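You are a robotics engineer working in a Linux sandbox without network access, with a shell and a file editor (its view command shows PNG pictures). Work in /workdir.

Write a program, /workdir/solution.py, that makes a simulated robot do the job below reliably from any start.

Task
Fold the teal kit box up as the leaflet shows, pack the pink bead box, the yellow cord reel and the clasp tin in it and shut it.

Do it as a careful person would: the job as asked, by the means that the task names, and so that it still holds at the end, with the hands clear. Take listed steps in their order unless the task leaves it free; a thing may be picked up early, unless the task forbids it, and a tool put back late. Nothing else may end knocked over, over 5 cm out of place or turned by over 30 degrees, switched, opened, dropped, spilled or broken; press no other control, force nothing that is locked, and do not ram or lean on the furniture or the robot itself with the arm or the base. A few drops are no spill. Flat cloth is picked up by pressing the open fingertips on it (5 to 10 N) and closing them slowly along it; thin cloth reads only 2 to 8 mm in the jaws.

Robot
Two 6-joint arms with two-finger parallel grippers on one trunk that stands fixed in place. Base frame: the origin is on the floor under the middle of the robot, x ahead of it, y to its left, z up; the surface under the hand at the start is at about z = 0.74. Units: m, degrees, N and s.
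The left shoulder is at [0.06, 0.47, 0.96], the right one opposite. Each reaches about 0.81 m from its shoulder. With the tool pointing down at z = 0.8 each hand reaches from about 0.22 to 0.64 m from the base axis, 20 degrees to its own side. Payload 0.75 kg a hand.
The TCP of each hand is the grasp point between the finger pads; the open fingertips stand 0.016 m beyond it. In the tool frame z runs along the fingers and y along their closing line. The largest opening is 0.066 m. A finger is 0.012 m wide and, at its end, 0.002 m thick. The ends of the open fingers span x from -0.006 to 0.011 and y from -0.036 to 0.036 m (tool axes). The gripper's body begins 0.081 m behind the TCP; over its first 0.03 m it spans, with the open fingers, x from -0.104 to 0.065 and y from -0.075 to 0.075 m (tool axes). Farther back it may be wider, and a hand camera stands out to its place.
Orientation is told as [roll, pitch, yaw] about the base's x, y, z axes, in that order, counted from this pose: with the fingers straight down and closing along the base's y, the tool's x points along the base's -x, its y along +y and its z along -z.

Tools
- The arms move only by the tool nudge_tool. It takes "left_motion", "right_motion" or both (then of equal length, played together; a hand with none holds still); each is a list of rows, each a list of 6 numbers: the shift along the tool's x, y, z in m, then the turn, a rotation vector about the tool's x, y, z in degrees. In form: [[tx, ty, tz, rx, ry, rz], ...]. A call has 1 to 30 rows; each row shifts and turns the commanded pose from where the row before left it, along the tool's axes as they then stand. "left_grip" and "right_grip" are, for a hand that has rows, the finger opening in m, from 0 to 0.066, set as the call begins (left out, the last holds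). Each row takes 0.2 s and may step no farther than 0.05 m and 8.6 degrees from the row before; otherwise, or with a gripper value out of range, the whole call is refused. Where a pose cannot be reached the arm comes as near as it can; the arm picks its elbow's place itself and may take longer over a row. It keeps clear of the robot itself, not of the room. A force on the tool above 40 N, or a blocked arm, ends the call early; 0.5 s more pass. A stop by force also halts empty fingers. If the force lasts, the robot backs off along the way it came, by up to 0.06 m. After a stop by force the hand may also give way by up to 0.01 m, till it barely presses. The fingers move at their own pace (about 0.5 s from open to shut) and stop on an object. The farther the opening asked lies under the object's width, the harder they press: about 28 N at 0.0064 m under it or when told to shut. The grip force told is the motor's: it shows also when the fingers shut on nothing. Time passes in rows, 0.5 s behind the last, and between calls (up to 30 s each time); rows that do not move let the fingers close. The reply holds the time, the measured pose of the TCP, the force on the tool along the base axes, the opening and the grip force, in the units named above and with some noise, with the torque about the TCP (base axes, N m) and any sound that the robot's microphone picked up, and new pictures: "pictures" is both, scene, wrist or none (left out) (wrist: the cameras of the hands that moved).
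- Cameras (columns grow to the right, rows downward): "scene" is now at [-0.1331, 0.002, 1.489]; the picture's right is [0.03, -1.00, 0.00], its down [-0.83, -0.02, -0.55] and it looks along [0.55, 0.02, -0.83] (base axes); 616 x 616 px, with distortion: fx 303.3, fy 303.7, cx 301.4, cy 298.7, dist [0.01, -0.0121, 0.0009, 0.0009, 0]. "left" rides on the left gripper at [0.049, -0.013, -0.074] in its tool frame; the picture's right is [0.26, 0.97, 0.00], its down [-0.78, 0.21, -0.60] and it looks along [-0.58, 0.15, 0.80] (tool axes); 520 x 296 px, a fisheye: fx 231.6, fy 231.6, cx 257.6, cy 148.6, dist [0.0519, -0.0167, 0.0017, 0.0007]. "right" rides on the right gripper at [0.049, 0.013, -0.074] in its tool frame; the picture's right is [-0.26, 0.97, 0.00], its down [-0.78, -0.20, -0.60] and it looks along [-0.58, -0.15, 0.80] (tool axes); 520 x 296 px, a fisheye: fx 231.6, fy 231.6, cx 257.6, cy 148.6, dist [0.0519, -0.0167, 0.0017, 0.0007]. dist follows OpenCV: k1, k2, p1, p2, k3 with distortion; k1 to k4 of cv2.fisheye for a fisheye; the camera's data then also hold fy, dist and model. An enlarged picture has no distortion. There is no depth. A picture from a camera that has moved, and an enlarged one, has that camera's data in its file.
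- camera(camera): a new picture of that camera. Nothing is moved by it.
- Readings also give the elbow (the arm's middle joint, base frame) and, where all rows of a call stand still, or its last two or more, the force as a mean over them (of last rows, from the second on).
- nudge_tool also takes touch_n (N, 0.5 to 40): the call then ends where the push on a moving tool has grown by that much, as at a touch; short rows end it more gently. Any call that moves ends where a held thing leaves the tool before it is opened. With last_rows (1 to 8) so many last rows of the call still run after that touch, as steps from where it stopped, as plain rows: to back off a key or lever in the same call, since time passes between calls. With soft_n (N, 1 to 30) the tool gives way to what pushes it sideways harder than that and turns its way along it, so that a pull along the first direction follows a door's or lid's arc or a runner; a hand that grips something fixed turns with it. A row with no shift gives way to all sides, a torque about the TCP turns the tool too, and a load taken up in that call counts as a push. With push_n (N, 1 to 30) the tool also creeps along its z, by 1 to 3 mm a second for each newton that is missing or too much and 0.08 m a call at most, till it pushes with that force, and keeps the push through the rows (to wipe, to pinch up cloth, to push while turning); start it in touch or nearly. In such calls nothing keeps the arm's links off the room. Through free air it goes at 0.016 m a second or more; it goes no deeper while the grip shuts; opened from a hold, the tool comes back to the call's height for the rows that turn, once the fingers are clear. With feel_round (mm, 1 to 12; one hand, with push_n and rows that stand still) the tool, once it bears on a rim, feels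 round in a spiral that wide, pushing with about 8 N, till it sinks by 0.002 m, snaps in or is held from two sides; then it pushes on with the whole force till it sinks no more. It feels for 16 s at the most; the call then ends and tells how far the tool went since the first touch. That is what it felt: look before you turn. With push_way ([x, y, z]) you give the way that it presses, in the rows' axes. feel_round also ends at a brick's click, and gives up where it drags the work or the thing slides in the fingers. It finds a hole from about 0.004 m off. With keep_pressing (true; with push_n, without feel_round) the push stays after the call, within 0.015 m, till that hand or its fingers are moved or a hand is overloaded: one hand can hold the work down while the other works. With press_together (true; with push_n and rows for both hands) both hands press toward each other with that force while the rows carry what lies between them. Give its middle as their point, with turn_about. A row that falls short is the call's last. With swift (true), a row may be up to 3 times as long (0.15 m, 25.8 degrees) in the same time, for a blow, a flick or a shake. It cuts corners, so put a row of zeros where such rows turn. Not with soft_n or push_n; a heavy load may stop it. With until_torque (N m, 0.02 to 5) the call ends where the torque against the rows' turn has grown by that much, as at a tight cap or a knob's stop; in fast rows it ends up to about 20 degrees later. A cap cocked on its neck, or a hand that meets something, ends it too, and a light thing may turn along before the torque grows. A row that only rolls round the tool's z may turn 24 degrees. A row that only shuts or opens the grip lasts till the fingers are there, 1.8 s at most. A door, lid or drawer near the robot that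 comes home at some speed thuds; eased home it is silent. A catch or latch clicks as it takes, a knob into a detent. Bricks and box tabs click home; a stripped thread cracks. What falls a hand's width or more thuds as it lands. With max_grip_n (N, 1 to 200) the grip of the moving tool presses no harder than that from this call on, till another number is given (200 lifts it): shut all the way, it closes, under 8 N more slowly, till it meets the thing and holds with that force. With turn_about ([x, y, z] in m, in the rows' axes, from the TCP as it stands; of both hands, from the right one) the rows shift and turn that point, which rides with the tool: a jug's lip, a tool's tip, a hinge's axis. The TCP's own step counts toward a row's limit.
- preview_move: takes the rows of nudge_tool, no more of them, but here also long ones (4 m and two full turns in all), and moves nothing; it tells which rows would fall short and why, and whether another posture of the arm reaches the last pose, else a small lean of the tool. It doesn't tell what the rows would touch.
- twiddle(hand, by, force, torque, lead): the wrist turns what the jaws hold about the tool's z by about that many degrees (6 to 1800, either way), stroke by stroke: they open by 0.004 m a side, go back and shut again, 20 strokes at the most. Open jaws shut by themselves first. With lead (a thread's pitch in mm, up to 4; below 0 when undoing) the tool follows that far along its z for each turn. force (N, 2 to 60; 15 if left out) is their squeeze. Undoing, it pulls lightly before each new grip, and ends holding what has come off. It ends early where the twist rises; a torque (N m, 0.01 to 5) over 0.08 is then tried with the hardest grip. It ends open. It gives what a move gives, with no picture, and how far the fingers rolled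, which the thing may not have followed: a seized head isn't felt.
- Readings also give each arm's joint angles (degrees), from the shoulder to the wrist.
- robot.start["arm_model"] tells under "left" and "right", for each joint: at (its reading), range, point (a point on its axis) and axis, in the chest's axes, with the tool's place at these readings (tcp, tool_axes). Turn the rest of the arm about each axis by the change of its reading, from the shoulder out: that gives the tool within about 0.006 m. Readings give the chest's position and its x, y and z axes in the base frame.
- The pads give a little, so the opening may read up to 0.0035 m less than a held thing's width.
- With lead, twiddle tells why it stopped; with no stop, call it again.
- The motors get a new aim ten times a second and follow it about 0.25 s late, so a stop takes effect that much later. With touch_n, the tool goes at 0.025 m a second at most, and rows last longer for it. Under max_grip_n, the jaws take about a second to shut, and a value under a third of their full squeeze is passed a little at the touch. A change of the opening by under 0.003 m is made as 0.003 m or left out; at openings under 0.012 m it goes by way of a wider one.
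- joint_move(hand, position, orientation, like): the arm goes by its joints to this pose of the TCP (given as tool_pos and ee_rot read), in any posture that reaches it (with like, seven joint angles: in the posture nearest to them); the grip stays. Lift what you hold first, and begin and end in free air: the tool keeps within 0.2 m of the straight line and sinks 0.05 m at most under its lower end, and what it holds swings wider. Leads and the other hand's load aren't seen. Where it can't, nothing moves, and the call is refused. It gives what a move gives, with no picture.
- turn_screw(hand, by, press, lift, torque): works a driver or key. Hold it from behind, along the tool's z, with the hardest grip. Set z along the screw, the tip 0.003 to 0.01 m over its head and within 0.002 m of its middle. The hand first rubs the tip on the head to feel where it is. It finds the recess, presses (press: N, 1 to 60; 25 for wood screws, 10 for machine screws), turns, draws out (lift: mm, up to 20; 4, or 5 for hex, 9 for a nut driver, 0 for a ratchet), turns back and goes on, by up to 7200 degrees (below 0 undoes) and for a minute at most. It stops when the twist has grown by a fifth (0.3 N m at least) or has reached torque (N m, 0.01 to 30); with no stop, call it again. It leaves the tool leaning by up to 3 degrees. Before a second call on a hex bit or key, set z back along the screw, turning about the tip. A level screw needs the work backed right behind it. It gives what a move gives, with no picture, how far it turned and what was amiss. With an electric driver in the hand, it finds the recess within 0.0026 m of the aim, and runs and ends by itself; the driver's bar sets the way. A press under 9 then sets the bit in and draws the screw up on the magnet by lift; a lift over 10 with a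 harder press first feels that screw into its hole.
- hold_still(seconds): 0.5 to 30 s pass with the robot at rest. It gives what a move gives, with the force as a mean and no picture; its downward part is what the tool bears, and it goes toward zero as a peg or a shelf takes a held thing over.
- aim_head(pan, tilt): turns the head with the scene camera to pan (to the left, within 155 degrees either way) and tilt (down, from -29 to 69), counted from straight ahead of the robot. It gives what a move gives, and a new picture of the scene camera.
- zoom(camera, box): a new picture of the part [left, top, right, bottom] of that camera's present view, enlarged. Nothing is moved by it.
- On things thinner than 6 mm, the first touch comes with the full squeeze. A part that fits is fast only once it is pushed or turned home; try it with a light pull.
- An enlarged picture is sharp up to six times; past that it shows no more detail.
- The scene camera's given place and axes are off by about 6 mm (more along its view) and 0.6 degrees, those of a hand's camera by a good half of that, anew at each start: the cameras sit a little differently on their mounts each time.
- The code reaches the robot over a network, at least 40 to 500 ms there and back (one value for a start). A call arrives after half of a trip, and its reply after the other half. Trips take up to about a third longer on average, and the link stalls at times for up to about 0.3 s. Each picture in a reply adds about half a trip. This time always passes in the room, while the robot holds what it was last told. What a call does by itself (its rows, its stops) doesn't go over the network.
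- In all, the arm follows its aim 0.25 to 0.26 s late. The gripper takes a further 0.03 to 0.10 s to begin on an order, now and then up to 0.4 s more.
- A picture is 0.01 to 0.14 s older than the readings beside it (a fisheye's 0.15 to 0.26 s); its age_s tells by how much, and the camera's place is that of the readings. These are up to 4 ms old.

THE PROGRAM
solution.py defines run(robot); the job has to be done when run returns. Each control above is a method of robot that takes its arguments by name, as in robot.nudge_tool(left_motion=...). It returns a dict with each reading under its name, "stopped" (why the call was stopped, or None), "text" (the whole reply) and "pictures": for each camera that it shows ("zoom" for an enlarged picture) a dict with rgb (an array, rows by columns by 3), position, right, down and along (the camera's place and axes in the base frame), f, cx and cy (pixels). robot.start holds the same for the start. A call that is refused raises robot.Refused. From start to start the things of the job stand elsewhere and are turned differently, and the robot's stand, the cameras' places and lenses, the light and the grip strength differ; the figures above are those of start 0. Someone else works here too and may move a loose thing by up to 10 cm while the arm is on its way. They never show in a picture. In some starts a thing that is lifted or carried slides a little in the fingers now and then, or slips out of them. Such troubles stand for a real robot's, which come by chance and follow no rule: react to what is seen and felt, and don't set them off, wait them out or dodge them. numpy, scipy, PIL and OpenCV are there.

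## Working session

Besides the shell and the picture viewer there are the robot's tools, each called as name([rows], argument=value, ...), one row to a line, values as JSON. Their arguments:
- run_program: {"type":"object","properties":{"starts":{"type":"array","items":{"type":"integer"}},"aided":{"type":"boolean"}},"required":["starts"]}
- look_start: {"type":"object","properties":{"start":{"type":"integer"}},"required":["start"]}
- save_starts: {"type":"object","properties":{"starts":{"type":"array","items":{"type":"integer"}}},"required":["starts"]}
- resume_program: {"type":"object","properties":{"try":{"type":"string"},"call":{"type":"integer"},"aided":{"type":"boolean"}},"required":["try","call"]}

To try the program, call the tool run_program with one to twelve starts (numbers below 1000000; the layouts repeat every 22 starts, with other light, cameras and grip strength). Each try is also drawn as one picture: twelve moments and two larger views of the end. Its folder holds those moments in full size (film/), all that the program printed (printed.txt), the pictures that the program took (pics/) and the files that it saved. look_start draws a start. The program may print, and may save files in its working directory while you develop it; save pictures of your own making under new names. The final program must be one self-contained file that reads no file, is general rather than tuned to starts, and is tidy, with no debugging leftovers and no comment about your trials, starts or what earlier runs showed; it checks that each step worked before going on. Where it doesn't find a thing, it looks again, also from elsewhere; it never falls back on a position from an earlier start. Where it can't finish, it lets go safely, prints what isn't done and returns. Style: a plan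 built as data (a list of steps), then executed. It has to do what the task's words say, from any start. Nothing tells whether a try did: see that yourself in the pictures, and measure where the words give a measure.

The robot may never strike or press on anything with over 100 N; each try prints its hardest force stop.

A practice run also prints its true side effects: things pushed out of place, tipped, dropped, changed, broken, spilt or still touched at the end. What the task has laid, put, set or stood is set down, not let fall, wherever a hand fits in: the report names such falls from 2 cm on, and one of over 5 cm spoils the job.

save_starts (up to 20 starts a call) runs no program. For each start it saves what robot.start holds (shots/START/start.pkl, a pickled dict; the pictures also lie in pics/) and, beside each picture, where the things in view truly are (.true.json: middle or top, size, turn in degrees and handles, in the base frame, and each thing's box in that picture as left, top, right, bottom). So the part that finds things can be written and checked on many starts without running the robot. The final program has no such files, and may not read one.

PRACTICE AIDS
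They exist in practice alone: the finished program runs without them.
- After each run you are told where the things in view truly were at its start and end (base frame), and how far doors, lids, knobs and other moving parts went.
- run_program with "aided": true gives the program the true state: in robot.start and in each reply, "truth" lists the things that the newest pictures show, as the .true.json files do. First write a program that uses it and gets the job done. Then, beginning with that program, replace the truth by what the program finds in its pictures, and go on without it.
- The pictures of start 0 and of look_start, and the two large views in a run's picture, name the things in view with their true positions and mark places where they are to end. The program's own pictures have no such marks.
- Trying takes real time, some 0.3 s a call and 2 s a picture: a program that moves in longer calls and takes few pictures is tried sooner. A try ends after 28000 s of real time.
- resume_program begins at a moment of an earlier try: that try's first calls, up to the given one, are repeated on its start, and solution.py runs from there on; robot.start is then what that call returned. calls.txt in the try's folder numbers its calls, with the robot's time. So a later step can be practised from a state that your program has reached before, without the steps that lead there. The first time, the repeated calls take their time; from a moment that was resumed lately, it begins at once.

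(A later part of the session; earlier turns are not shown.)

```bash
cd /workdir; cat dev2/core.py dev2/dbg.py
```

```text
import numpy as np
from scipy.spatial.transform import Rotation

TABLE = 740.0
UP = np.array([0.0, 0.0, 1.0])
DOWN_POSE = np.diag([-1.0, 1.0, -1.0])
FLANGE = np.array([[0.0, 0.0, 1.0], [0.0, 1.0, 0.0], [-1.0, 0.0, 0.0]])
UPPER_ARM, FOREARM, HAND = np.array([60.0, 0.0, 300.0]), 300.0, 200.0
JOINT_LOW = np.array([-170.0, -100.0, 6.0, -170.0, 8.0, -170.0])
JOINT_HIGH = np.array([170.0, 68.0, 175.0, 170.0, 123.0, 170.0])
STIFFNESS = np.array([2.6, 4.3, 4.2, 0.57, 1.4, 0.3])
SAG = np.array([0.0, 3.3, 1.5, 4.0, 2.7, 0.0])
SLACK = np.array([0.0, 0.2, 0.05, 0.0, 0.0, 0.0])
FRICTION = np.array([0.17, 0.22, 0.2, 0.12, 0.2, 0.12])
FRICTION_GAIN = np.array([0.0, 0.53, 0.4, 0.0, 0.0, 0.0])
TIP_X, TIP_Z, OPEN = 4.0, 16.0, 66.0


class Trouble(Exception):
    """A step cannot go on as planned."""


def sin(deg):
    return np.sin(np.radians(deg))


def cos(deg):
    return np.cos(np.radians(deg))


def atan(y, x):
    return np.degrees(np.arctan2(y, x))


def unit(v):
    v = np.asarray(v, float)
    return v / np.linalg.norm(v)


def rx(deg):
    c, s = cos(deg), sin(deg)
    return np.array([[1, 0, 0], [0, c, -s], [0, s, c]])


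def ry(deg):
    c, s = cos(deg), sin(deg)
    return np.array([[c, 0, s], [0, 1, 0], [-s, 0, c]])


def rz(deg):
    c, s = cos(deg), sin(deg)
    return np.array([[c, -s, 0], [s, c, 0], [0, 0, 1]])


def turn_of(vector):
    return Rotation.from_rotvec(vector, degrees=True).as_matrix()


def vector_of(matrix):
    return Rotation.from_matrix(matrix).as_rotvec(degrees=True)


def tool_axes(along, closing):
    z = unit(along)
    y = unit(closing - z * (closing @ z))
    return np.column_stack([np.cross(y, z), y, z])


def tip_pose(point, axes, side=0.0):
    """The tool's pose that puts a fingertip, `side` mm along the closing line, at `point`."""
    return point - axes @ [TIP_X, side, TIP_Z], axes


def between(a, b, shift, turn):
    """Poses from a (left out) to b in steps of at most `shift` mm and `turn` degrees."""
    swing = vector_of(a[1].T @ b[1])
    n = int(max(np.linalg.norm(b[0] - a[0]) / shift, np.linalg.norm(swing) / turn)) + 1
    return [(a[0] + (b[0] - a[0]) * k / n, a[1] @ turn_of(swing * k / n)) for k in range(1, n + 1)]


class Arm:
    """Kinematics of one arm, its calibration, and how its soft joints trail their command."""

    def __init__(self, name):
        self.name = name
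        self.sign = 1.0 if name == "right" else -1.0
        self.shoulder = np.array([60.0, -470.0 * self.sign, 960.0])
        self.cal = np.zeros(18)
        self.tipfix = np.zeros(3)
        self.way = np.zeros(6)
        self.bias = np.zeros(6)

    def chain(self, q):
        upper = rz(self.sign * q[0]) @ ry(q[1])
        fore = upper @ ry(q[2] - 90)
        rolled = fore @ rx(self.sign * q[3])
        hand = rolled @ ry(q[4]) @ rx(self.sign * q[5])
        elbow = self.shoulder + upper @ UPPER_ARM
        wrist = elbow + fore[:, 0] * FOREARM
        axes = [self.sign * UP, upper[:, 1], upper[:, 1], self.sign * fore[:, 0], rolled[:, 1], self.sign * hand[:, 0]]
        points = [self.shoulder, self.shoulder, elbow, wrist, wrist, wrist]
        return (wrist + hand[:, 0] * HAND, hand @ FLANGE), np.array(axes), np.array(points)

    def forward(self, q):
        return self.chain(q)[0]

    def inverse(self, pose):
        d = pose[0] - HAND * pose[1][:, 2] - self.shoulder
        span, upper = np.linalg.norm(d), np.linalg.norm(UPPER_ARM)
        if span >= upper + FOREARM:
            raise Trouble(f"a pose is out of the {self.name} arm's reach")
        heading, slope = atan(d[1], d[0]), atan(d[2], np.hypot(d[0], d[1]))
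        rise = slope + np.degrees(np.arccos((upper**2 + span**2 - FOREARM**2) / (2 * upper * span)))
        fall = np.degrees(np.arccos((FOREARM**2 + span**2 - upper**2) / (2 * FOREARM * span))) - slope
        lean = atan(UPPER_ARM[2], UPPER_ARM[0]) - rise
        m = (rz(heading) @ ry(fall)).T @ pose[1] @ FLANGE.T
        bend = np.degrees(np.arccos(np.clip(m[0, 0], -1, 1)))
        return np.array([self.sign * heading, lean, fall - lean + 90, self.sign * atan(m[1, 0], -m[2, 0]),
                         bend, self.sign * atan(m[0, 1], m[0, 2])])

    def read(self, reply):
        self.told = (1000 * np.array(reply[self.name + "_tool_pos"]),
                     Rotation.from_euler("xyz", reply[self.name + "_ee_rot"], degrees=True).as_matrix() @ DOWN_POSE)
        self.q = np.delete(reply[self.name + "_joint angles"], 2)
        self.force = np.array(reply[self.name + "_wrist_force"])
        self.opening = 1000 * reply[self.name + "_opening"]
        try:
            finer = self.inverse(self.told)
        except Trouble:
            return
        if abs(finer - self.q).max() < 2:
            self.q = finer

    def pose(self, q=None, cal=None):
        """Where the tool truly is at these joint readings."""
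        cal = self.cal if cal is None else cal
        p, axes = self.forward((self.q if q is None else q) + cal[:6])
        tilt = turn_of(cal[15:18])
        return self.shoulder + cal[12:15] + tilt @ (p - self.shoulder) + tilt @ axes @ self.tipfix, tilt @ axes

    def solve(self, pose):
        """The joint readings at which the tool truly has this pose."""
        tilt = turn_of(self.cal[15:18])
        p = self.shoulder + (pose[0] - pose[1] @ self.tipfix - self.shoulder - self.cal[12:15]) @ tilt
        q = self.inverse((p, tilt.T @ pose[1])) - self.cal[:6]
        if (q < JOINT_LOW).any() or (q > JOINT_HIGH).any():
            raise Trouble(f"a pose lies beyond the {self.name} arm's joint limits {q.round()}")
        return q

    def tip(self, side=0.0):
        p, axes = self.pose()
        return p + axes @ [TIP_X, side, TIP_Z]

    def torques(self, q, force, offset=(0.0, 0.0, 0.0)):
        """Joint torques (N m) with which a point of the tool exerts a force."""
        (p, tool), axes, points = self.chain(q)
        return np.cross(axes, p + tool @ offset - points) @ force / 1000

    def aim(self, q, force=None):
        """The command that brings the joints to q, the fingertips pressing with `force`."""
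        step = q - self.goal
        moved = abs(step) > 0.05
        self.way = np.where(moved, np.sign(step), self.way)
        self.goal = np.where(moved, q, self.goal)
        load = SAG * self.torques(q, UP, (0.0, 0.0, -0.7 * HAND))
        if force is not None:
            load += self.torques(q, force, (TIP_X, 0, TIP_Z)) / STIFFNESS
        return q + SLACK + load + self.way * (FRICTION + FRICTION_GAIN * abs(load)) + self.bias


class Rig:
    """Both arms, moved through true poses (mm, base frame)."""

    def __init__(self, robot):
        self.robot = robot
        self.arms = {name: Arm(name) for name in ("left", "right")}
        self.take(robot.start)
        for arm in self.arms.values():
            self.forget(arm)

    def take(self, reply):
        self.reply = reply
        for arm in self.arms.values():
            arm.read(reply)
        return reply

    @staticmethod
    def forget(arm):
        arm.command, arm.goal, arm.sent = arm.told, arm.q.copy(), arm.q.copy()
        arm.way, arm.bias = np.zeros(6), np.zeros(6)

    def travel(self, arm, pose):
        """A free move by the joints, after which the commanded pose is known exactly."""
        arm.goal, arm.bias = arm.q.copy(), np.zeros(6)
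        q = arm.aim(arm.solve(pose))
        p, axes = arm.forward(q)
        angles = Rotation.from_matrix(axes @ DOWN_POSE).as_euler("xyz", degrees=True)
        self.take(self.robot.joint_move(hand=arm.name, position=(p / 1000).tolist(), orientation=angles.tolist(),
                                        like=np.insert(q, 2, 0.0).tolist()))
        arm.command, arm.sent = (p, axes), q
        if self.reply["stopped"]:
            self.forget(arm)
            raise Trouble(self.reply["stopped"])

    def send(self, arm, commands, grip=None, **options):
        """Plays commanded joint angles as rows; returns why it was stopped, if it was."""
        poses = [arm.command]
        for q in commands:
            poses += between(poses[-1], arm.forward(q), 48, 8.4)
        rows = [np.r_[a[1].T @ (b[0] - a[0]) / 1000, vector_of(a[1].T @ b[1])].tolist() for a, b in zip(poses, poses[1:])]
        if grip is not None:
            options[arm.name + "_grip"] = float(np.clip(grip, 0, OPEN)) / 1000
        for first in range(0, len(rows), 30):
            self.take(self.robot.nudge_tool(**{arm.name + "_motion": rows[first:first + 30]}, **options))
            if self.reply["stopped"]:
                self.forget(arm)
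                return self.reply["stopped"]
            if "out of reach" in self.reply["text"]:
                self.forget(arm)
                return "the arm fell short of a pose"
        arm.command, arm.sent = poses[-1], commands[-1]

    def move(self, arm, poses, step=20.0, turn=7.0, force=None, rest=1, **options):
        """Leads the tool through true poses, in rows of `step` mm and `turn` degrees."""
        path = [arm.pose(arm.goal)]
        for pose in poses:
            path += between(path[-1], pose, step, turn)
        joints = [arm.solve(pose) for pose in path[1:]]
        for _ in range(3):
            commands = [arm.aim(q, force) for q in joints]
            stop = self.send(arm, commands + commands[-1:] * rest, **options)
            if not stop:
                return
            if "left the tool" not in stop:
                break
            joints = joints[int(np.argmin([np.linalg.norm(q - arm.q) for q in joints])):]
            self.travel(arm, arm.pose(joints[0]))
        raise Trouble(stop)

    def settle(self, arm, pose, **options):
        """Goes to a pose in free air and trims away what the joints' friction leaves."""
        self.move(arm, [pose], **options)
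        target = arm.solve(pose)
        for _ in range(2):
            now = arm.pose()
            if np.linalg.norm((now[0] - pose[0]) * [1, 1, 0.6]) < 1.2 and np.linalg.norm(vector_of(now[1].T @ pose[1])) < 0.6:
                break
            error = target - arm.q
            arm.bias += error * np.where(error * arm.way > 0, 0.9, 0.3)
            arm.goal = arm.q.copy()
            self.send(arm, [arm.aim(target)] * 2)
import pickle,glob,os,numpy as np
from core import *
np.set_printoptions(precision=1,suppress=True,linewidth=200)
def log(*a):
    with open('log.txt','a') as f: print(*a,file=f)
SKIP=('t:','left_','right_','chest','head','left joints','right joints','stops so far','hardest')
def angles(r):
    return ' '.join(''.join(w[0] for w in t['name'].split()[3:])+'=%g'%t['now'] for t in sorted(r.get('truth',[]),key=lambda t:t['name']) if 'now' in t and abs(t['now'])>2.5 and t['name'].startswith('teal'))
class DRig(Rig):
    """records state after every call so that a resumed try finds it again"""
    def __init__(s,robot):
        s.hist=[]; s.state={}; s.n0=0; s.seen=set(); super().__init__(robot)
        if robot.start['t']>0:
            for f in sorted(glob.glob('/workdir/runs/*/st.pkl'))[::-1]:
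                H=pickle.load(open(f,'rb')); m=[i for i,e in enumerate(H) if e['t']<=robot.start['t']+1e-6]
                if m and robot.start['t']-H[m[-1]]['t']<4 and np.allclose(H[m[-1]]['p'],robot.start['left_tool_pos']+robot.start['right_tool_pos'],atol=1.5e-3):
                    s.hist=H[:m[-1]+1]; s.arms,s.state=pickle.loads(s.hist[-1]['s']); s.take(robot.start); log('resumed',f); break
            else: log('NO RESUME STATE')
        else:
            cal=pickle.load(open('/workdir/tmp/c8.pkl','rb'))
            for h,a in s.arms.items(): a.cal=cal[h]
            s.arms['right'].tipfix=np.array([.3,.8,-1]); s.arms['left'].tipfix=np.array([1.2,2,1])
        s.L,s.R=s.arms['left'],s.arms['right']
    def take(s,r):
        for l in r['text'].split('\n'):
            if l.strip() not in('','taken') and not l.startswith(SKIP) and 'so far' not in l and not l.startswith('picture'): log('    >',l[:220])
        return super().take(r)
    def rec(s):
        s.hist.append({'t':s.reply['t'],'p':s.reply['left_tool_pos']+s.reply['right_tool_pos'],'s':pickle.dumps((s.arms,s.state))}); pickle.dump(s.hist,open('st.pkl','wb'))
    def send(s,*a,**k):
        r=super().send(*a,**k); s.rec(); return r
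    def travel(s,*a,**k):
        super().travel(*a,**k); s.rec()
    def n(s): return '#%d'%s.robot._n
PIV={'':(0,0),' right side':(-86.6,0),' left side':(86.6,0),' front wall':(0,86.6),' back wall':(0,-86.6)}
class TBox:
    def __init__(s,rig): s.rig=rig; s.ang={}; s.update()
    def update(s,r=None,quiet=False):
        r=r or s.rig.robot.camera(camera='scene'); T={t['name'][12:]:t for t in r['truth'] if t['name'].startswith('teal kit box')}; s.T=T; s.truth=r['truth']
        s.ang.update({''.join(w[0] for w in n.split()):t['now'] for n,t in T.items() if 'now' in t})
        P=dict(PIV)
        if abs(T.get(' back wall',{}).get('now',9))<3:
            P[' lid']=(0,-139.8)
            if abs(T.get(' lid',{}).get('now',9))<3: P[' lid flap']=(0,-303)
        k=[n for n in P if n in T]; X=np.array([P[n] for n in k]); Y=np.array([T[n].get('pivot',T[n]['centre'])[:2] for n in k])*1000
        if len(k)<2: log('no truth',angles(r)); return
        x=X-X.mean(0); y=Y-Y.mean(0); s.yaw=atan((x[:,0]*y[:,1]-x[:,1]*y[:,0]).sum(),(x*y).sum()); s.R=rz(s.yaw); s.c=np.r_[Y.mean(0)-s.R[:2,:2]@X.mean(0),TABLE]
        if not quiet: log('box',s.rig.n(),s.c[:2],round(s.yaw,1),len(k),angles(r))
    def at(s,X,Y,Z): return s.c+s.R@[X,Y,Z]
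    def way(s,X,Y,Z=0): return s.R@unit([X,Y,Z])
    def of(s,p): return (p-s.c)@s.R
def zoom(g,p,half=50):
    c=g.robot.camera(camera='scene')['pictures']['scene']; d=np.array(p)/1000-c['position']; u=c['cx']+c['f']*(d@c['right'])/(d@c['along']); v=c['cy']+c['f']*(d@c['down'])/(d@c['along'])
    return g.robot.zoom(camera='scene',box=[int(u-half),int(v-half),int(u+half),int(v+half)])
```

```bash
cd /workdir; cat dev2/prim.py; cat solution.py; cat dev/l dev/m.py
```

```text
from dbg import *
SAFE=125
def comfort(arm,poses):
    try: Q=np.array([arm.solve(p) for p in poses])
    except Trouble: return 1e6
    return abs(Q[:,5]).max()+5*max(0,25-Q[:,4].min())+300*(abs(np.diff(Q[:,5])).max(initial=0)>150)
def rise(g,a,z=SAFE,**k):
    p,R=a.pose(a.goal); low=min(a.tip(-33)[2],a.tip(33)[2])-TABLE
    if low<z-5:
        for back in(0,15,30,60):
            try: return g.move(a,[(p+(z-low)*UP+back*unit(np.r_[(a.shoulder-p)[:2],0]),R)],step=25,rest=0,**k)
            except Trouble as e:
                if 'reach' not in str(e): raise
def approach(g,a,pose,grip,**k):
    rise(g,a); low=(pose[0]+pose[1]@[TIP_X,0,TIP_Z])[2]-TABLE
    for back in(0,15,30,60):
        top=(pose[0]+max(0,SAFE-low)*UP+back*unit(np.r_[(a.shoulder-pose[0])[:2],0]),pose[1])
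        try: a.solve(top); break
        except Trouble: pass
    g.travel(a,top); g.settle(a,pose,grip=grip,**k)
def park(g,a):
    rise(g,a); g.travel(a,(np.array([300,-330*a.sign,930.]),DOWN_POSE))
class Plane:
    """tool poses across a crease: s outward from the hinge, z up; lean towards the parent; w opening"""
    def __init__(s,g,a,H,u,leans=(0,20,45)):
        s.g,s.a,s.H,s.u=g,a,H,u; c={}
        for s.sg in(1,-1): c[s.sg]=comfort(a,[s.pose(0,0,l,60) for l in leans])
        s.sg=min(c,key=c.get)
    def pose(s,x,z,lean,w): return tip_pose(s.H+s.u*x+UP*z,tool_axes(s.u*sin(lean)-UP*cos(lean),-s.sg*s.u),s.sg*w/2)
    def go(s,*pts,**k): s.g.move(s.a,[s.pose(*p) for p in pts],**k)
    def show(s,tag):
        a=s.a; w=a.opening; f=lambda p:np.array([(p-s.H)@s.u,p[2]-s.H[2]]); R=a.pose()[1]; v=np.cross(UP,s.u)
        log(f"{tag:8s} {s.g.n()} f1={f(a.tip(s.sg*w/2))} f2={f(a.tip(-s.sg*w/2))} v={(a.tip()-s.H)@v:.1f} a={atan(R[:,2]@s.u,-R[2,2]):.1f} w={w:.1f} F={np.array([a.force@s.u,a.force@v,a.force[2]])}",angles(s.g.reply))
def lift(g,B,a,X,Y,u,L,key,d=5,S=11,F=19,leans=(22,32,44),rate=3.5):
    G=Plane(g,a,B.at(X,Y,0),B.way(*u)); w=min(66,L+d+5); out=f'lift {key:4s} S={S} F={F} rate={rate} '
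    ang=lambda: sum(t['now'] for t in g.reply.get('truth',[]) if 'now' in t and ''.join(w[0] for w in t['name'].split()[3:]) in key.split('+'))
    for i,lean in enumerate(leans):
        l0=-2+2*bool(i)
        if i: g.travel(a,G.pose(-d,25,l0,w)); g.settle(a,G.pose(-d,10,l0,w))
        else: approach(g,a,G.pose(-d,12,l0,w),w)
        G.go((-d,3,l0,w),step=3,rest=0); G.go((-d,3,l0,w),force=-F*UP,rest=0)
        w2=L+d-2; x=-d+(w-w2)/4
        G.go(*[(-d,3,l0,w)]*4,*[(x,3,k,w2) for k in np.linspace(l0,lean,int((lean-l0)/rate)+1)[1:]],force=-F*UP,grip=L-8,max_grip_n=S,pictures='wrist',rest=0,push_n=F,push_way=(G.pose(0,0,15,0)[1].T@-UP).tolist())
        out+=f'| {lean}: th={ang():.0f} w-L={a.opening-L:.1f} x1={(a.tip(G.sg*a.opening/2)-G.H)@G.u:.1f} N={a.force[2]:.0f} S={g.reply[a.name+"_finger_force"]:.0f} '
        G.go((x,10,lean,w2),(x,14,lean-6,w2),(-d,30,l0,w),grip=w,pictures='wrist'); out+=f'rest={ang():.0f} '
    log(out); return G
def over(g,B,a,X,Y,u,L,th,lean=48,S=200,keep=False):
    G=Plane(g,a,B.at(X,Y,0),B.way(*u)); c=L*cos(th)+1.5*sin(th); hh=L*sin(th); w=min(66,c+12); log('--- over',X,Y,G.sg)
    g.travel(a,G.pose(-4,30,0,a.opening)); G.go((-4,30,0,w),grip=w,rest=0); G.go((-4,4,0,w),step=8); G.show('down')
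    r=L-hh+2
    for t in(45,65,90):
        c=L*cos(t); z=L*sin(t)-hh+2; x1=z*cos(t)/sin(t)-1.5; w=max(0,c-x1-2*(t>80))
        G.go((x1,z,0,w),grip=w,max_grip_n=S,step=6); G.show('t%d'%t)
    G.go(*[(-r*sin(k),r*cos(k)+1,k,0) for k in np.linspace(0,lean,9)[1:]],pictures='wrist'); G.show('lean')
    G.go(*[(-r*sin(k),r*cos(k)+1,k,0) for k in np.linspace(lean,-10,8)[1:]],rest=0)
    G.go(*[(r*sin(10),r,-10,0)]*2,(10,L+15,0,0),grip=30,rest=0); G.show('up')
def reach_axes(a,P,tilt=.25,y=None):
    d=unit(np.r_[(P-a.shoulder)[:2],0]); z=d*tilt-UP
    if y is None: return tool_axes(z,np.cross(UP,d))
    return min((tool_axes(z,y*s) for s in(1,-1)),key=lambda R:comfort(a,[tip_pose(P,R)]))
def hold(g,B,a,Y,tilt=25,F=18,w=66,away=False):
    P=B.at(0,Y,3); sy=np.sign(Y); z=B.way(0,-sy*sin(tilt),-cos(tilt)); Rs=[tool_axes(z,B.way(s,0)) for s in(1,-1)]
    R=min(Rs,key=lambda R:(R[:,0]@B.way(0,sy))*(1 if away else -1))
    approach(g,a,tip_pose(P+10*UP,R),w,max_grip_n=200); g.move(a,[tip_pose(P,R)],step=4,rest=0); g.move(a,[tip_pose(P,R)],force=-F*UP); log('hold',g.n(),a.tip()-P,a.force,a.q)
def drag(g,B,a,X,Y,goal,F=14):
    P=B.at(X,Y,3); R=reach_axes(a,P,.2); approach(g,a,tip_pose(P+10*UP,R),66); g.move(a,[tip_pose(P,R)],step=3,rest=0); g.move(a,[tip_pose(P,R)],force=-F*UP); log('press',a.force)
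    T=rz(goal[2]-B.yaw); P=np.r_[goal[:2],TABLE]+rz(goal[2])@[X,Y,3]; R=T@R
    g.move(a,[tip_pose(P,R)],step=6,turn=2,force=-F*UP,rest=2); log('drag',a.force,a.tip()-P); rise(g,a); B.update()
def ear(g,B,a,sx,sy,side=73,tilt=30,r=38,depth=14,wend=15):
    log('--- ear',sx,sy); z=B.way(0,-sy*sin(tilt),-cos(tilt)); zt=51*sin(side)+1.5-depth; x0=86.6+(zt-1.5)*cos(side)/sin(side)
    def pose(sg,u,v,zz,w): return tip_pose(B.at(sx*(x0-u),sy*(83.2+v),zz),tool_axes(z,B.way(-sx*sg,0)),sg*w/2)
    sg=min((1,-1),key=lambda sg:comfort(a,[pose(sg,0,r,zt,66),pose(sg,r,-r,zt,66)])); P=lambda *k:pose(sg,*k)
    def arc(t): k=np.interp(t,[0,60,90,120],[9,9,7,5]); return P(r*sin(t)-k*cos(t),r*cos(t)+k*sin(t),zt,66)
    def show(tag):
        p=B.of(a.tip(sg*a.opening/2)); log(tag,g.n(),'u,v,z',np.array([x0-sx*p[0],sy*p[1]-83.2,p[2]]),round(a.opening,1),a.force,angles(g.reply))
    approach(g,a,P(-22,r,zt,66),66)
    g.move(a,[arc(t) for t in (0,20,40,60,75,90,105,120)],step=8,pictures='wrist',rest=0); show('t120')
    for w in(40,26,wend):
        g.move(a,[P(w-1.5,-np.sqrt(max(r*r-(w-3)**2,400)),zt,w)],grip=w,step=6,pictures='wrist' if w==wend else 'none',max_grip_n=200)
    show('w%d'%w)
    g.move(a,[P(44,-r,zt,66),P(44,-r,zt,66),P(44,-r,100,66)],grip=66,pictures='wrist'); show('up')

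def chain(p1,ps,rho,off=1.5):
    """point on the outer face of the inner wall (s outward from the front hinge, z)"""
    d=lambda t:np.array([cos(t),sin(t)])
    return np.array([0,1.5])+52.9*d(p1)+6.8*d(p1+ps/2)+rho*d(p1+ps)+off*d(p1+ps-90)
import sys; sys.path.insert(0,'/workdir/dev2')
from prim import *
def run(robot):
    g=DRig(robot); B=TBox(g)
    for a,X,Y,u,L,key,k in((g.L,86.6,30,(1,0),53.2,'ls',dict(S=7)),(g.L,-86.6,30,(-1,0),53.2,'rs',dict(S=7)),(g.L,0,139.5,(0,1),57.7,'iw+wt',dict(S=7,d=4)),
        (g.R,82,-240,(1,0),44.4,'llw',dict(S=7)),(g.R,-82,-240,(-1,0),44.4,'rlw',dict(S=9)),(g.R,0,-303,(0,-1),45,'lf',dict(S=5))):
        if key=='llw': park(g,g.L)
        lift(g,B,a,X,Y,u,L,key,**k); rise(g,a); B.update()
#!/bin/bash
cat $(ls -d /workdir/runs/${1}* | tail -1)/log.txt
#!/usr/bin/env python3
# montage of the newest run: m.py [pattern] [cols] [scale] [first] [count]
import sys,glob,cv2,numpy as np,os
d=os.environ.get('RUN') or sorted(glob.glob('/workdir/runs/*'))[-1]
if not os.path.isdir(d): d=glob.glob('/workdir/runs/%s*'%d)[0]
pat=sys.argv[1] if len(sys.argv)>1 else 'zoom'
cols=int(sys.argv[2]) if len(sys.argv)>2 else 3
sc=float(sys.argv[3]) if len(sys.argv)>3 else 0.7
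f=sorted(sum([glob.glob(d+'/pics/*%s*.png'%p) for p in pat.split(',')],[]))
if len(sys.argv)>4: f=f[int(sys.argv[4]):]
if len(sys.argv)>5: f=f[:int(sys.argv[5])]
ims=[]
for p in f:
    im=cv2.imread(p); im=cv2.resize(im,None,fx=sc,fy=sc,interpolation=cv2.INTER_AREA); cv2.putText(im,os.path.basename(p)[:-4],(4,16),0,.5,(0,255,255),1); ims.append(im)
H=max(i.shape[0] for i in ims);W=max(i.shape[1] for i in ims)
ims=[np.pad(i,((0,H-i.shape[0]),(0,W-i.shape[1]),(0,0))) for i in ims]
while len(ims)%cols: ims.append(ims[0]*0)
cv2.imwrite('/workdir/tmp/a.png',np.vstack([np.hstack(ims[i:i+cols]) for i in range(0,len(ims),cols)])); print(d,len(f))
```

```bash
cd /workdir; cat dev/vis.py; sed -n 1,138p dev/arm.py | grep -n "offline_cal" ; cat tmp/cal2.py; ls shots/8 shots/8/pics; cat shots/8/pics/000_scene.true.json | head -c 3000
```

```text
from lib import *
from scipy.optimize import least_squares
from scipy import ndimage
TABLE=0.74; TH=0.003
HALF=[(0,197.2),(31,197.2),(32.5,200.4),(61.5,200.4),(63,197.2),(81,197.2),(84,146.3),(84,139.5),(87.3,139.5),(89.5,139.5),(89.5,142.7),(126.5,142.7),(137.6,123.5),(137.6,83.2),(139.8,83.2),
(139.8,-83.2),(137.6,-83.2),(137.6,-123.5),(126.5,-142.7),(89.5,-142.7),(87.3,-139.8),(82,-139.8),(82,-145.6),(89.5,-147.2),(96.5,-151.3),(108,-163.5),(116.5,-176.5),(126.4,-194),(126.4,-278),(82,-296.4),(82,-303),(77.5,-303),(65,-348),(0,-348)]
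OUTLINE=np.array(HALF[1:-1]+[(-x,y) for x,y in HALF[-2:0:-1]])/1000
SLOTS=[np.array([(s*29.5,78),(s*66,78),(s*66,82.6),(s*29.5,82.6)])/1000 for s in(1,-1)]
RES=0.0005; ORG=np.array([-0.25,-0.45])
def _sdf():
    m=np.zeros((1500*2,1000*2),'u1')
    cv2.fillPoly(m,[np.round(((OUTLINE-ORG)/RES*2)*16).astype('i4')],1,shift=4)
    for s in SLOTS: cv2.fillPoly(m,[np.round(((s-ORG)/RES*2)*16).astype('i4')],0,shift=4)
    d=cv2.distanceTransform(1-m,cv2.DIST_L2,0)-cv2.distanceTransform(m,cv2.DIST_L2,0)
    return cv2.GaussianBlur(d,(0,0),1.5)[::2,::2]*RES/2+RES/4
SDF=_sdf()
def sdf(xy): return ndimage.map_coordinates(SDF,[(xy[:,1]-ORG[1])/RES,(xy[:,0]-ORG[0])/RES],order=1,mode='nearest')
def camR(c): return np.column_stack([c['right'],c['down'],c['along']])
def rays(c,uv):
    uv=np.asarray(uv,float).reshape(-1,2); K=np.array([[c['f'],0,c['cx']],[0,c.get('fy',c['f']),c['cy']],[0,0,1]])
    n=(uv-K[:2,2])/[K[0,0],K[1,1]]
    if c.get('model')=='fisheye':
        td=np.maximum(np.linalg.norm(n,axis=1),1e-9); t=td.copy(); k=c['dist']
        for _ in range(8): t=td/(1+k[0]*t**2+k[1]*t**4+k[2]*t**6+k[3]*t**8)
        return np.column_stack([n*(np.sin(t)/td)[:,None],np.cos(t)])
    if c.get('model')=='radial': n=cv2.undistortPoints(uv[:,None],K,np.array(c['dist']))[:,0]
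    d=np.column_stack([n,np.ones(len(n))]); return d/np.linalg.norm(d,axis=1)[:,None]
def proj(c,P,pose=None):
    p,R=pose or (c['position'],camR(c)); Q=(np.asarray(P,float).reshape(-1,3)-p)@R
    if c.get('model')=='fisheye':
        r=np.maximum(np.hypot(Q[:,0],Q[:,1]),1e-9); t=np.arctan2(r,Q[:,2]); k=c['dist']
        n=Q[:,:2]*(t*(1+k[0]*t**2+k[1]*t**4+k[2]*t**6+k[3]*t**8)/r)[:,None]
    else:
        n=Q[:,:2]/Q[:,2:]
        if c.get('model')=='radial':
            k=c['dist']; r2=(n**2).sum(1); x,y=n.T; g=1+k[0]*r2+k[1]*r2**2+k[4]*r2**3
            n=np.column_stack([x*g+2*k[2]*x*y+k[3]*(r2+2*x*x),y*g+k[2]*(r2+2*y*y)+2*k[3]*x*y])
    return n*[c['f'],c.get('fy',c['f'])]+[c['cx'],c['cy']]
def tealness(rgb):
    f=cv2.GaussianBlur(rgb.astype('f4'),(0,0),0.8); r,g,b=f[...,0],f[...,1],f[...,2]
    return (np.minimum(g,b)-r)/(np.maximum(g,b)+25)
def contour(rgb,gap=3):
    """sub-pixel points where teal card meets a brighter ground, with outward normals"""
    t=tealness(rgb); red=cv2.GaussianBlur(rgb[...,0].astype('f4'),(0,0),0.8)
    gx=cv2.Sobel(red,cv2.CV_32F,1,0)/8; gy=cv2.Sobel(red,cv2.CV_32F,0,1)/8; g=np.hypot(gx,gy)
    v,u=np.nonzero(g>5); n=np.column_stack([gx[v,u],gy[v,u]])/g[v,u][:,None]; p=np.column_stack([u,v]).astype(float)
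    at=lambda im,d: ndimage.map_coordinates(im,(p+d*n).T[::-1],order=1,mode='nearest')
    a,b,c=at(g,-1),g[v,u],at(g,1)
    ok=(b>=a)&(b>c)&(np.maximum(at(t,-gap),at(t,-2*gap))>0.22)&(at(t,gap)<0.12)&(at(red,gap)>at(red,-gap)+35)&(at(red,gap)>70)
    p=p+n*(0.5*(a-c)/np.minimum(a-2*b+c,-1e-6))[:,None]
    return p[ok],n[ok]
def on_plane(p,d,z):
    s=(z-p[2])/np.minimum(d[:,2],-0.05); return p+d*s[:,None],s
def blank_res(pose,D,Dn,box):
    """distance of contour rays from the outline as an angle; box=(x,y,heading of front)"""
    p,R=pose; d=D@R.T; a=box[2]; M=np.array([[np.sin(a),np.cos(a)],[-np.cos(a),np.sin(a)]])
    P,s=on_plane(p,d,TABLE+TH); Q,_=on_plane(p,d,TABLE)
    e=np.minimum(sdf((P[:,:2]-box[:2])@M),sdf((Q[:,:2]-box[:2])@M))
    return e/s
def perturb(pose,x): return pose[0]+x[:3],Rot.from_rotvec(x[3:6]).as_matrix()@pose[1]
102:def offline_cal(st,h):
import sys; sys.path.insert(0,'/workdir/dev')
from vis import *
np.set_printoptions(precision=2)
def grav(h,q):
    # gravity torque of links with nominal masses
    def U(q):
        p,R,E,W=fk(h,q); S=np.array([0,0,.96])
        return 9.81*(0.8*(0.3*.96+.7*E[2])+0.85*(E[2]+W[2])/2+0.7*(W+0.1*R[:,2]-0.015*R[:,0])[2])
    return np.array([(U(q+np.eye(6)[i]*.01)-U(q))/np.radians(.01) for i in range(6)])
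for st in (8,14):
  out=pickle.load(open(f'tmp/cal{st}.pkl','rb'))
  for h in('left','right'):
    O=[o for o in out if o[0]==h]; rows=[]
    for _,r,cmd,tp,good,D,uv in O:
        p=np.array(r[h+'_tool_pos']); R=rpy2R(r[h+'_ee_rot']); q=ik(h,p,R); c=r['pictures'][h]
        if good<.8: continue
        rows.append((q,ik(h,*cmd)-q,grav(h,q),R.T@(c['position']-p),R.T@camR(c),tp))
    print(st,h,len(rows),'cam',rows[0][3]*1000, 'lag range',np.array([r[1] for r in rows]).min(0),np.array([r[1] for r in rows]).max(0))
    def res(x,use):
        x=x*use; e=[]
        for q,lag,g,cp,cR,tp in rows:
            dq=x[:6]+x[18:24]*g/np.array([1,6,3,.5,.5,1])+x[24:30]*np.sign(g)
            p,R=fk(h,q+dq)[:2]; S=np.array([.06,-.47*SG[h],.96]); B=Rot.from_rotvec(x[15:18],degrees=True).as_matrix()
            p=S+B@(p-S)+x[12:15]/1000; R=B@R
            P=p+R@(cp+x[6:9]/1000); Q=R@Rot.from_rotvec(x[9:12],degrees=True).as_matrix()@cR
            off=-cR.T@cp
            e.append(np.r_[((P+Q@off)-(tp[0]+tp[1]@off))*1000,Rot.from_matrix(Q@tp[1].T).as_rotvec(degrees=True)*3])
        return np.array(e)
    for name,sets in (('joint',[0]),('j+cam',[0,1]),('j+cam+base',[0,1,2]),('j+cam+flex',[0,1,3]),('j+cam+base+flex',[0,1,2,3]),('all',[0,1,2,3,4])):
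        use=np.zeros(30)
        for k in sets: use[k*6:k*6+6]=1
        o=least_squares(lambda x:np.r_[res(x,use).ravel(),x*.1],np.zeros(30),loss='soft_l1',f_scale=1)
        e=res(o.x,use); print('  %-16s'%name,np.median(abs(e),0)*1.48/[1,1,1,3,3,3],*([o.x[k*6:k*6+6] for k in sets] if name in('j+cam','j+cam+base+flex') else []))
shots/8:
pics
start.pkl

shots/8/pics:
000_left.json
000_left.png
000_left.true.json
000_right.json
000_right.png
000_right.true.json
000_scene.json
000_scene.png
000_scene.true.json
{"time_s": 0.0, "things": [{"name": "teal kit box", "centre": [0.446, 0.062, 0.741], "size": [0.173, 0.173, 0.003], "yaw": 180.0, "tilt": 0, "foot_top_z": [0.74, 0.743], "box": [281, 299, 342, 350]}, {"name": "pink bead box", "centre": [0.488, 0.357, 0.75], "size": [0.07, 0.048, 0.02], "yaw": -105.0, "tilt": 0, "foot_top_z": [0.74, 0.76], "box": [212, 292, 239, 312]}, {"name": "teal kit box inside", "top": [0.446, 0.06, 0.743], "size": [0.146, 0.136], "yaw": 180.0}, {"name": "yellow cord reel", "centre": [0.666, 0.228, 0.75], "size": [0.05, 0.05, 0.019], "yaw": 134.0, "tilt": 0, "foot_top_z": [0.74, 0.759], "box": [267, 262, 281, 275]}, {"name": "clasp tin", "centre": [0.611, -0.292, 0.749], "size": [0.046, 0.046, 0.018], "yaw": 34.0, "tilt": 0, "foot_top_z": [0.74, 0.758]}, {"name": "teal kit box right lid wing", "centre": [0.344, -0.163, 0.741], "handles": [[0.327, -0.175, 0.741]], "moves": "turns", "axis": [0.0, 1.0, 0.0], "pivot": [0.364, -0.16, 0.741], "now": 0.0, "shut_open": [90.0, 0.0], "box": [361, 350, 414, 370]}, {"name": "teal kit box right back ear", "centre": [0.333, -0.051, 0.741], "handles": [[0.338, -0.073, 0.741]], "moves": "turns", "axis": [-1.0, 0.0, 0.0], "pivot": [0.333, -0.021, 0.741], "now": 0.0, "shut_open": [90.0, 0.0], "box": [338, 350, 360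, 367]}, {"name": "teal kit box lid", "centre": [0.446, -0.16, 0.741], "moves": "turns", "axis": [-1.0, 0.0, 0.0], "pivot": [0.446, -0.078, 0.741], "now": 0.0, "shut_open": [90.0, 0.0], "box": [358, 307, 417, 357]}, {"name": "teal kit box back wall", "centre": [0.446, -0.052, 0.741], "moves": "turns", "axis": [-1.0, 0.0, 0.0], "pivot": [0.446, -0.025, 0.741], "now": -0.0, "shut_open": [90.0, 0.0], "box": [340, 304, 359, 352]}, {"name": "teal kit box right front ear", "centre": [0.333, 0.174, 0.741], "handles": [[0.338, 0.197, 0.741]], "moves": "turns", "axis": [1.0, 0.0, 0.0], "pivot": [0.333, 0.145, 0.741], "now": -0.0, "shut_open": [90.0, 0.0], "box": [260, 341, 282, 358]}, {"name": "teal kit box wall top", "centre": [0.446, 0.205, 0.741], "moves": "turns", "axis": [1.0, 0.0, 0.0], "pivot": [0.446, 0.201, 0.741], "now": -0.0, "shut_open": [90.0, 0.0], "box": [261, 298, 274, 341]}, {"name": "teal kit box inner wall", "centre": [0.446, 0.234, 0.741], "handles": [[0.446, 0.252, 0.741]], "moves": "turns", "axis": [1.0, 0.0, 0.0], "pivot": [0.446, 0.208, 0.741], "now": -0.0, "shut_open": [90.0, 0.0], "box": [245, 297, 273, 341]}, {"name": "teal kit box front wall", "centre": [0.446, 0.175, 0.741], "moves": "turns", "axis": [1.0, 0.0, 0.0], "pivot": [0.446, 0.148, 0.741], "now": -0.0, "shut_open": [90.0, 0.0], "box": [263, 297, 290, 343]}, {"name": "teal kit box lid flap", "centre": [0.446, -0.263, 0.741], "handles": [[0.446, -0.278, 0.741]], "moves": "turns", "axis": [-1.0, 0.0, 0.0], "pivot": [0.446, -0.241, 0.741], "now": 0.0, "shut_open": [90.0, 0.0], "box": [410, 313, 431, 356]}, {"name": "teal kit box right side", "centre": [0.333, 0.062, 0.741], "moves": "turns", "axis": [0.0, 1.0,
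```

View /workdir/start0/pics/000_scene.png

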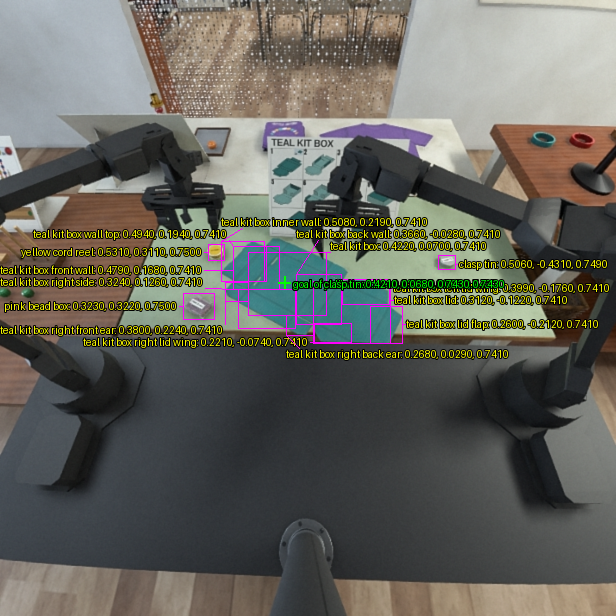

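```bash
cd /workdir; ls runs/030_start8; cat runs/030_start8/solution.py 2>/dev/null; tail -32 runs/030_start8/log.txt | cut -c1-220; tail -8 runs/030_start8/calls.txt | cut -c1-200; sed -n 100,138p dev/arm.py
```

```text
calls.txt
film
film.png
log.txt
pics
printed.txt
solution.py
st.pkl
import sys; sys.path.insert(0,'/workdir/dev2')
from prim import *
def run(robot):
    g=DRig(robot); B=TBox(g)
    lift(g,B,g.L,0,139.5,(0,1),57.7,d=4); B.update()
    for sx in(1,-1): lift(g,B,g.L,sx*86.6,30,(sx,0),53.2); B.update(); over(g,B,g.L,sx*86.6,30,(sx,0),53.2,B.ang['ls' if sx>0 else 'rs']); B.update()
    park(g,g.L); hold(g,B,g.R,-110); B.update()
    for sx in(1,-1): ear(g,B,g.L,sx,1); B.update()
    park(g,g.R); hold(g,B,g.L,120,tilt=15); B.update()
    for sx in(1,-1): ear(g,B,g.R,sx,-1,side=68); B.update()
box #56 [393.8  83.4] -1.8 5 iw=13.9 ls=72.2 rs=22.5
--- over -86.6 30 1
down     #59 f1=[-5.7  4.3] f2=[57.7  4.2] v=-0.8 a=-0.1 w=63.4 F=[-0.2  0.1  1.4] iw=13.9 ls=72.2 rs=22.5
    > stopped in row 4 (left hand): the held thing left the tool; the commanded pose is now the measured one
    > stopped in row 1 (left hand): the held thing left the tool; the commanded pose is now the measured one
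t45      #62 f1=[15.4 23.2] f2=[35.4 23.1] v=3.4 a=-0.3 w=20.0 F=[ 1.7 -2.7  0.2] iw=13.8 ls=71.9 rs=31.2
t65      #63 f1=[ 8.8 37. ] f2=[20.2 36.9] v=3.3 a=-0.5 w=11.4 F=[ 0.7  0.2 -1.8] iw=13.8 ls=71.8 rs=46.2
t90      #64 f1=[-7.6 43.9] f2=[-1.6 43.8] v=3.8 a=-0.6 w=6.0 F=[ 2.6 -2.9  1.3] iw=13.8 ls=71.7 rs=65.1
lean     #65 f1=[-32.2  33.7] f2=[-28.8  37.3] v=3.4 a=47.0 w=5.0 F=[ 3.6 -2.6  2.2] iw=13.8 ls=71.6 rs=119.5
up       #67 f1=[-7.  75.6] f2=[23.4 75.1] v=3.0 a=-0.9 w=30.4 F=[-0.1 -0.8 -1.9] iw=13.8 ls=71.6 rs=63.7
box #68 [396.2  79.4] -1.5 5 iw=13.8 ls=71.6 rs=63.7
hold #75 [1.4 0.2 1.7] [ 1.2  1.9 15.2] [ 47.6  44.5  84.9  26.5  34.8 -64.1]
box #76 [396.4  79.7] -1.6 6 iw=13.8 ls=71.6 rs=63.7
--- ear 1 1
t120 #80 u,v,z [ 36.  -14.   36.2] 66.0 [-4.8  1.8  1.2] iw=13.8 lfe=118.3 ls=68.5 rs=63.7
w15 #83 u,v,z [ 12.3 -35.4  36.1] 13.4 [-5.1  3.6  1.3] iw=13.8 lfe=168.7 ls=74.3 rs=63.7
up #84 u,v,z [ 45.2 -39.4  99.5] 65.6 [ 0.3  0.5 -2.5] lfe=90.2 ls=66.3 rs=63.7
box #85 [396.5  79.6] -1.6 6 lfe=90.2 ls=66.3 rs=63.7
--- ear -1 1
t120 #89 u,v,z [ 34.8 -13.5  35.4] 65.6 [-1.5  1.3  2.5] iw=13.8 ls=66.3 rfe=111.4 rs=61.1
w15 #92 u,v,z [ 12.3 -35.3  33.5] 15.0 [ 1.3 -0.5 -2.2] iw=13.8 ls=66.3 rfe=164.9 rs=78.7
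up #93 u,v,z [ 42.8 -36.5  98.4] 66.0 [-0.2 -0.5 -2.3] iw=13.8 ls=66.3 rfe=88.3 rs=59.8
box #94 [396.2  79.5] -1.4 6 ls=66.3 rfe=88.3 rs=59.8
hold #103 [ 2.1 -0.2 -1.3] [ 3.6 -4.3 13.2] [ 32.2  32.3 106.9  23.5  35.6 -77.2]
box #104 [394.8  77.8] -1.3 5 iw=13.8 lfe=90.1 ls=66.3 rfe=88.2 rs=59.8
--- ear 1 -1
t120 #109 u,v,z [ 35.1 -12.6  33.2] 66.0 [-4.6 -5.4  1.7] iw=13.8 lbe=121.6 lfe=90.1 ls=68.3 rfe=88.2 rs=59.8
w15 #112 u,v,z [ 12.8 -34.   33.1] 13.3 [-6.1 -6.4  1.8] iw=13.8 lbe=170.3 lfe=90.1 ls=73.5 rfe=88.2 rs=59.8
up #113 u,v,z [ 46.3 -38.2  97.9] 66.0 [-0.4 -0.4 -2.7] iw=13.8 lbe=90.6 lfe=90.1 ls=66.2 rfe=88.2 rs=59.8
box #114 [394.8  78. ] -1.3 5 iw=13.8 lbe=90.5 lfe=90.1 ls=66.2 rfe=88.2 rs=59.8
--- ear -1 -1
    > right hand out of reach, approached as far as the arm can: row 4 (row 4: the arm would meet the robot's body; short by 0.012 m and 0.0 degrees)
247 478.4 s nudge_tool
248 480.6 s nudge_tool
249 482.1 s nudge_tool
250 484.7 s nudge_tool
251 485.4 s camera
252 486.9 s nudge_tool
253 489.5 s joint_move
254 491.2 s nudge_tool
    def zoom(s,p,half=50):
        u,v=proj(s.cam,p)[0]; return s.r.zoom(camera='scene',box=[int(u-half),int(v-half),int(u+half),int(v+half)])
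def offline_cal(st,h):
    out=[o for o in pickle.load(open(f'/workdir/tmp/cal{st}.pkl','rb')) if o[0]==h and o[4]>.8]; rows=[]
    for _,r,cmd,tp,good,D,uv in out:
        A=Arm(h,r); p,R=A.pose_read; c=r['pictures'][h]; rows.append((A.q,R.T@(c['position']-p),R.T@camR(c),tp))
    def res(x):
        e=[]
        for q,cp,cR,tp in rows:
            p,R=A.true(q,x); P=p+R@(cp+x[6:9]/1000); Q=R@Rot.from_rotvec(x[9:12],degrees=True).as_matrix()@cR; off=-cR.T@cp
            e.append(np.r_[((P+Q@off)-(tp[0]+tp[1]@off))*1000,Rot.from_matrix(Q@tp[1].T).as_rotvec(degrees=True)*3])
        return np.r_[np.ravel(e),x*np.r_[[.2]*6,[.3]*3,[2]*3,[.1]*3,[1]*3]]
    return least_squares(res,np.zeros(18),loss='soft_l1').x
KP=np.array([2.7,5.5,3.5,.35,1.,.35])
def wrench_offset(A,F,off):
    R=A.true()[1]; w=np.r_[F,np.cross(R@off,F)]; return jac(A.h,A.q).T@w/KP
class Box:
    def __init__(s,r):
        T={t['name']:t for t in r['truth']}; t=T['teal kit box']; s.c=np.array([*t['centre'][:2],.74]); s.R=rot([0,0,1],t['yaw']-180)
    def __call__(s,X,Y,Z): return s.c+s.R@np.array([X,Y,Z])/1000
def setup8(b):
    if b.hist: return
    cal=pickle.load(open('/workdir/tmp/c8.pkl','rb'))
    for h in SG: b.arm[h].cal=cal[h]
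    b.arm['right'].tipfix=np.array([0.0003,0.0008,-0.001]); b.arm['left'].tipfix=np.array([0.0012,0.002,0.001])
def touch(b,h,P,R,off,force,grip=None):
    A=b.arm[h]; P=np.array(P,float); b.go(**{h:tip(P+[0,0,.012],R,off),h[0]+'g':grip}); 
    b.go(**{h:tip(P+[0,0,.005],R,off)},step=.003); f0=A.force[2]
    b.go(**{h:tip(P+[0,0,-.002],R,off)},step=.002,free=False)
    b.show('touch',h,off)
    if force: b.go(**{h:A.goal},free=False,extra={h:wrench_offset(A,[0,0,-force],off)},hold=2); b.show('press',h,off)
TC=np.array([TIPX,0,TIPZ]); TM=np.array([TIPX,-.033,TIPZ]); TP=np.array([TIPX,.033,TIPZ])
def fpath(b,h,pts,R,off,**kw):
    """pts: list of (point, force[, R])"""
    A=b.arm[h]; qs=[]
    for it in pts:
        P,F=it[:2]; Q=it[2] if len(it)>2 else R; A.goal=tip(P,Q,off); q=A.solve(A.goal); F=np.array(F,float)
        qs.append(A.aim(q,jac(h,q).T@np.r_[F,np.cross(Q@off,F)]/KP))
    b.send({h:qs},**kw); b.rec(); return b.last
```

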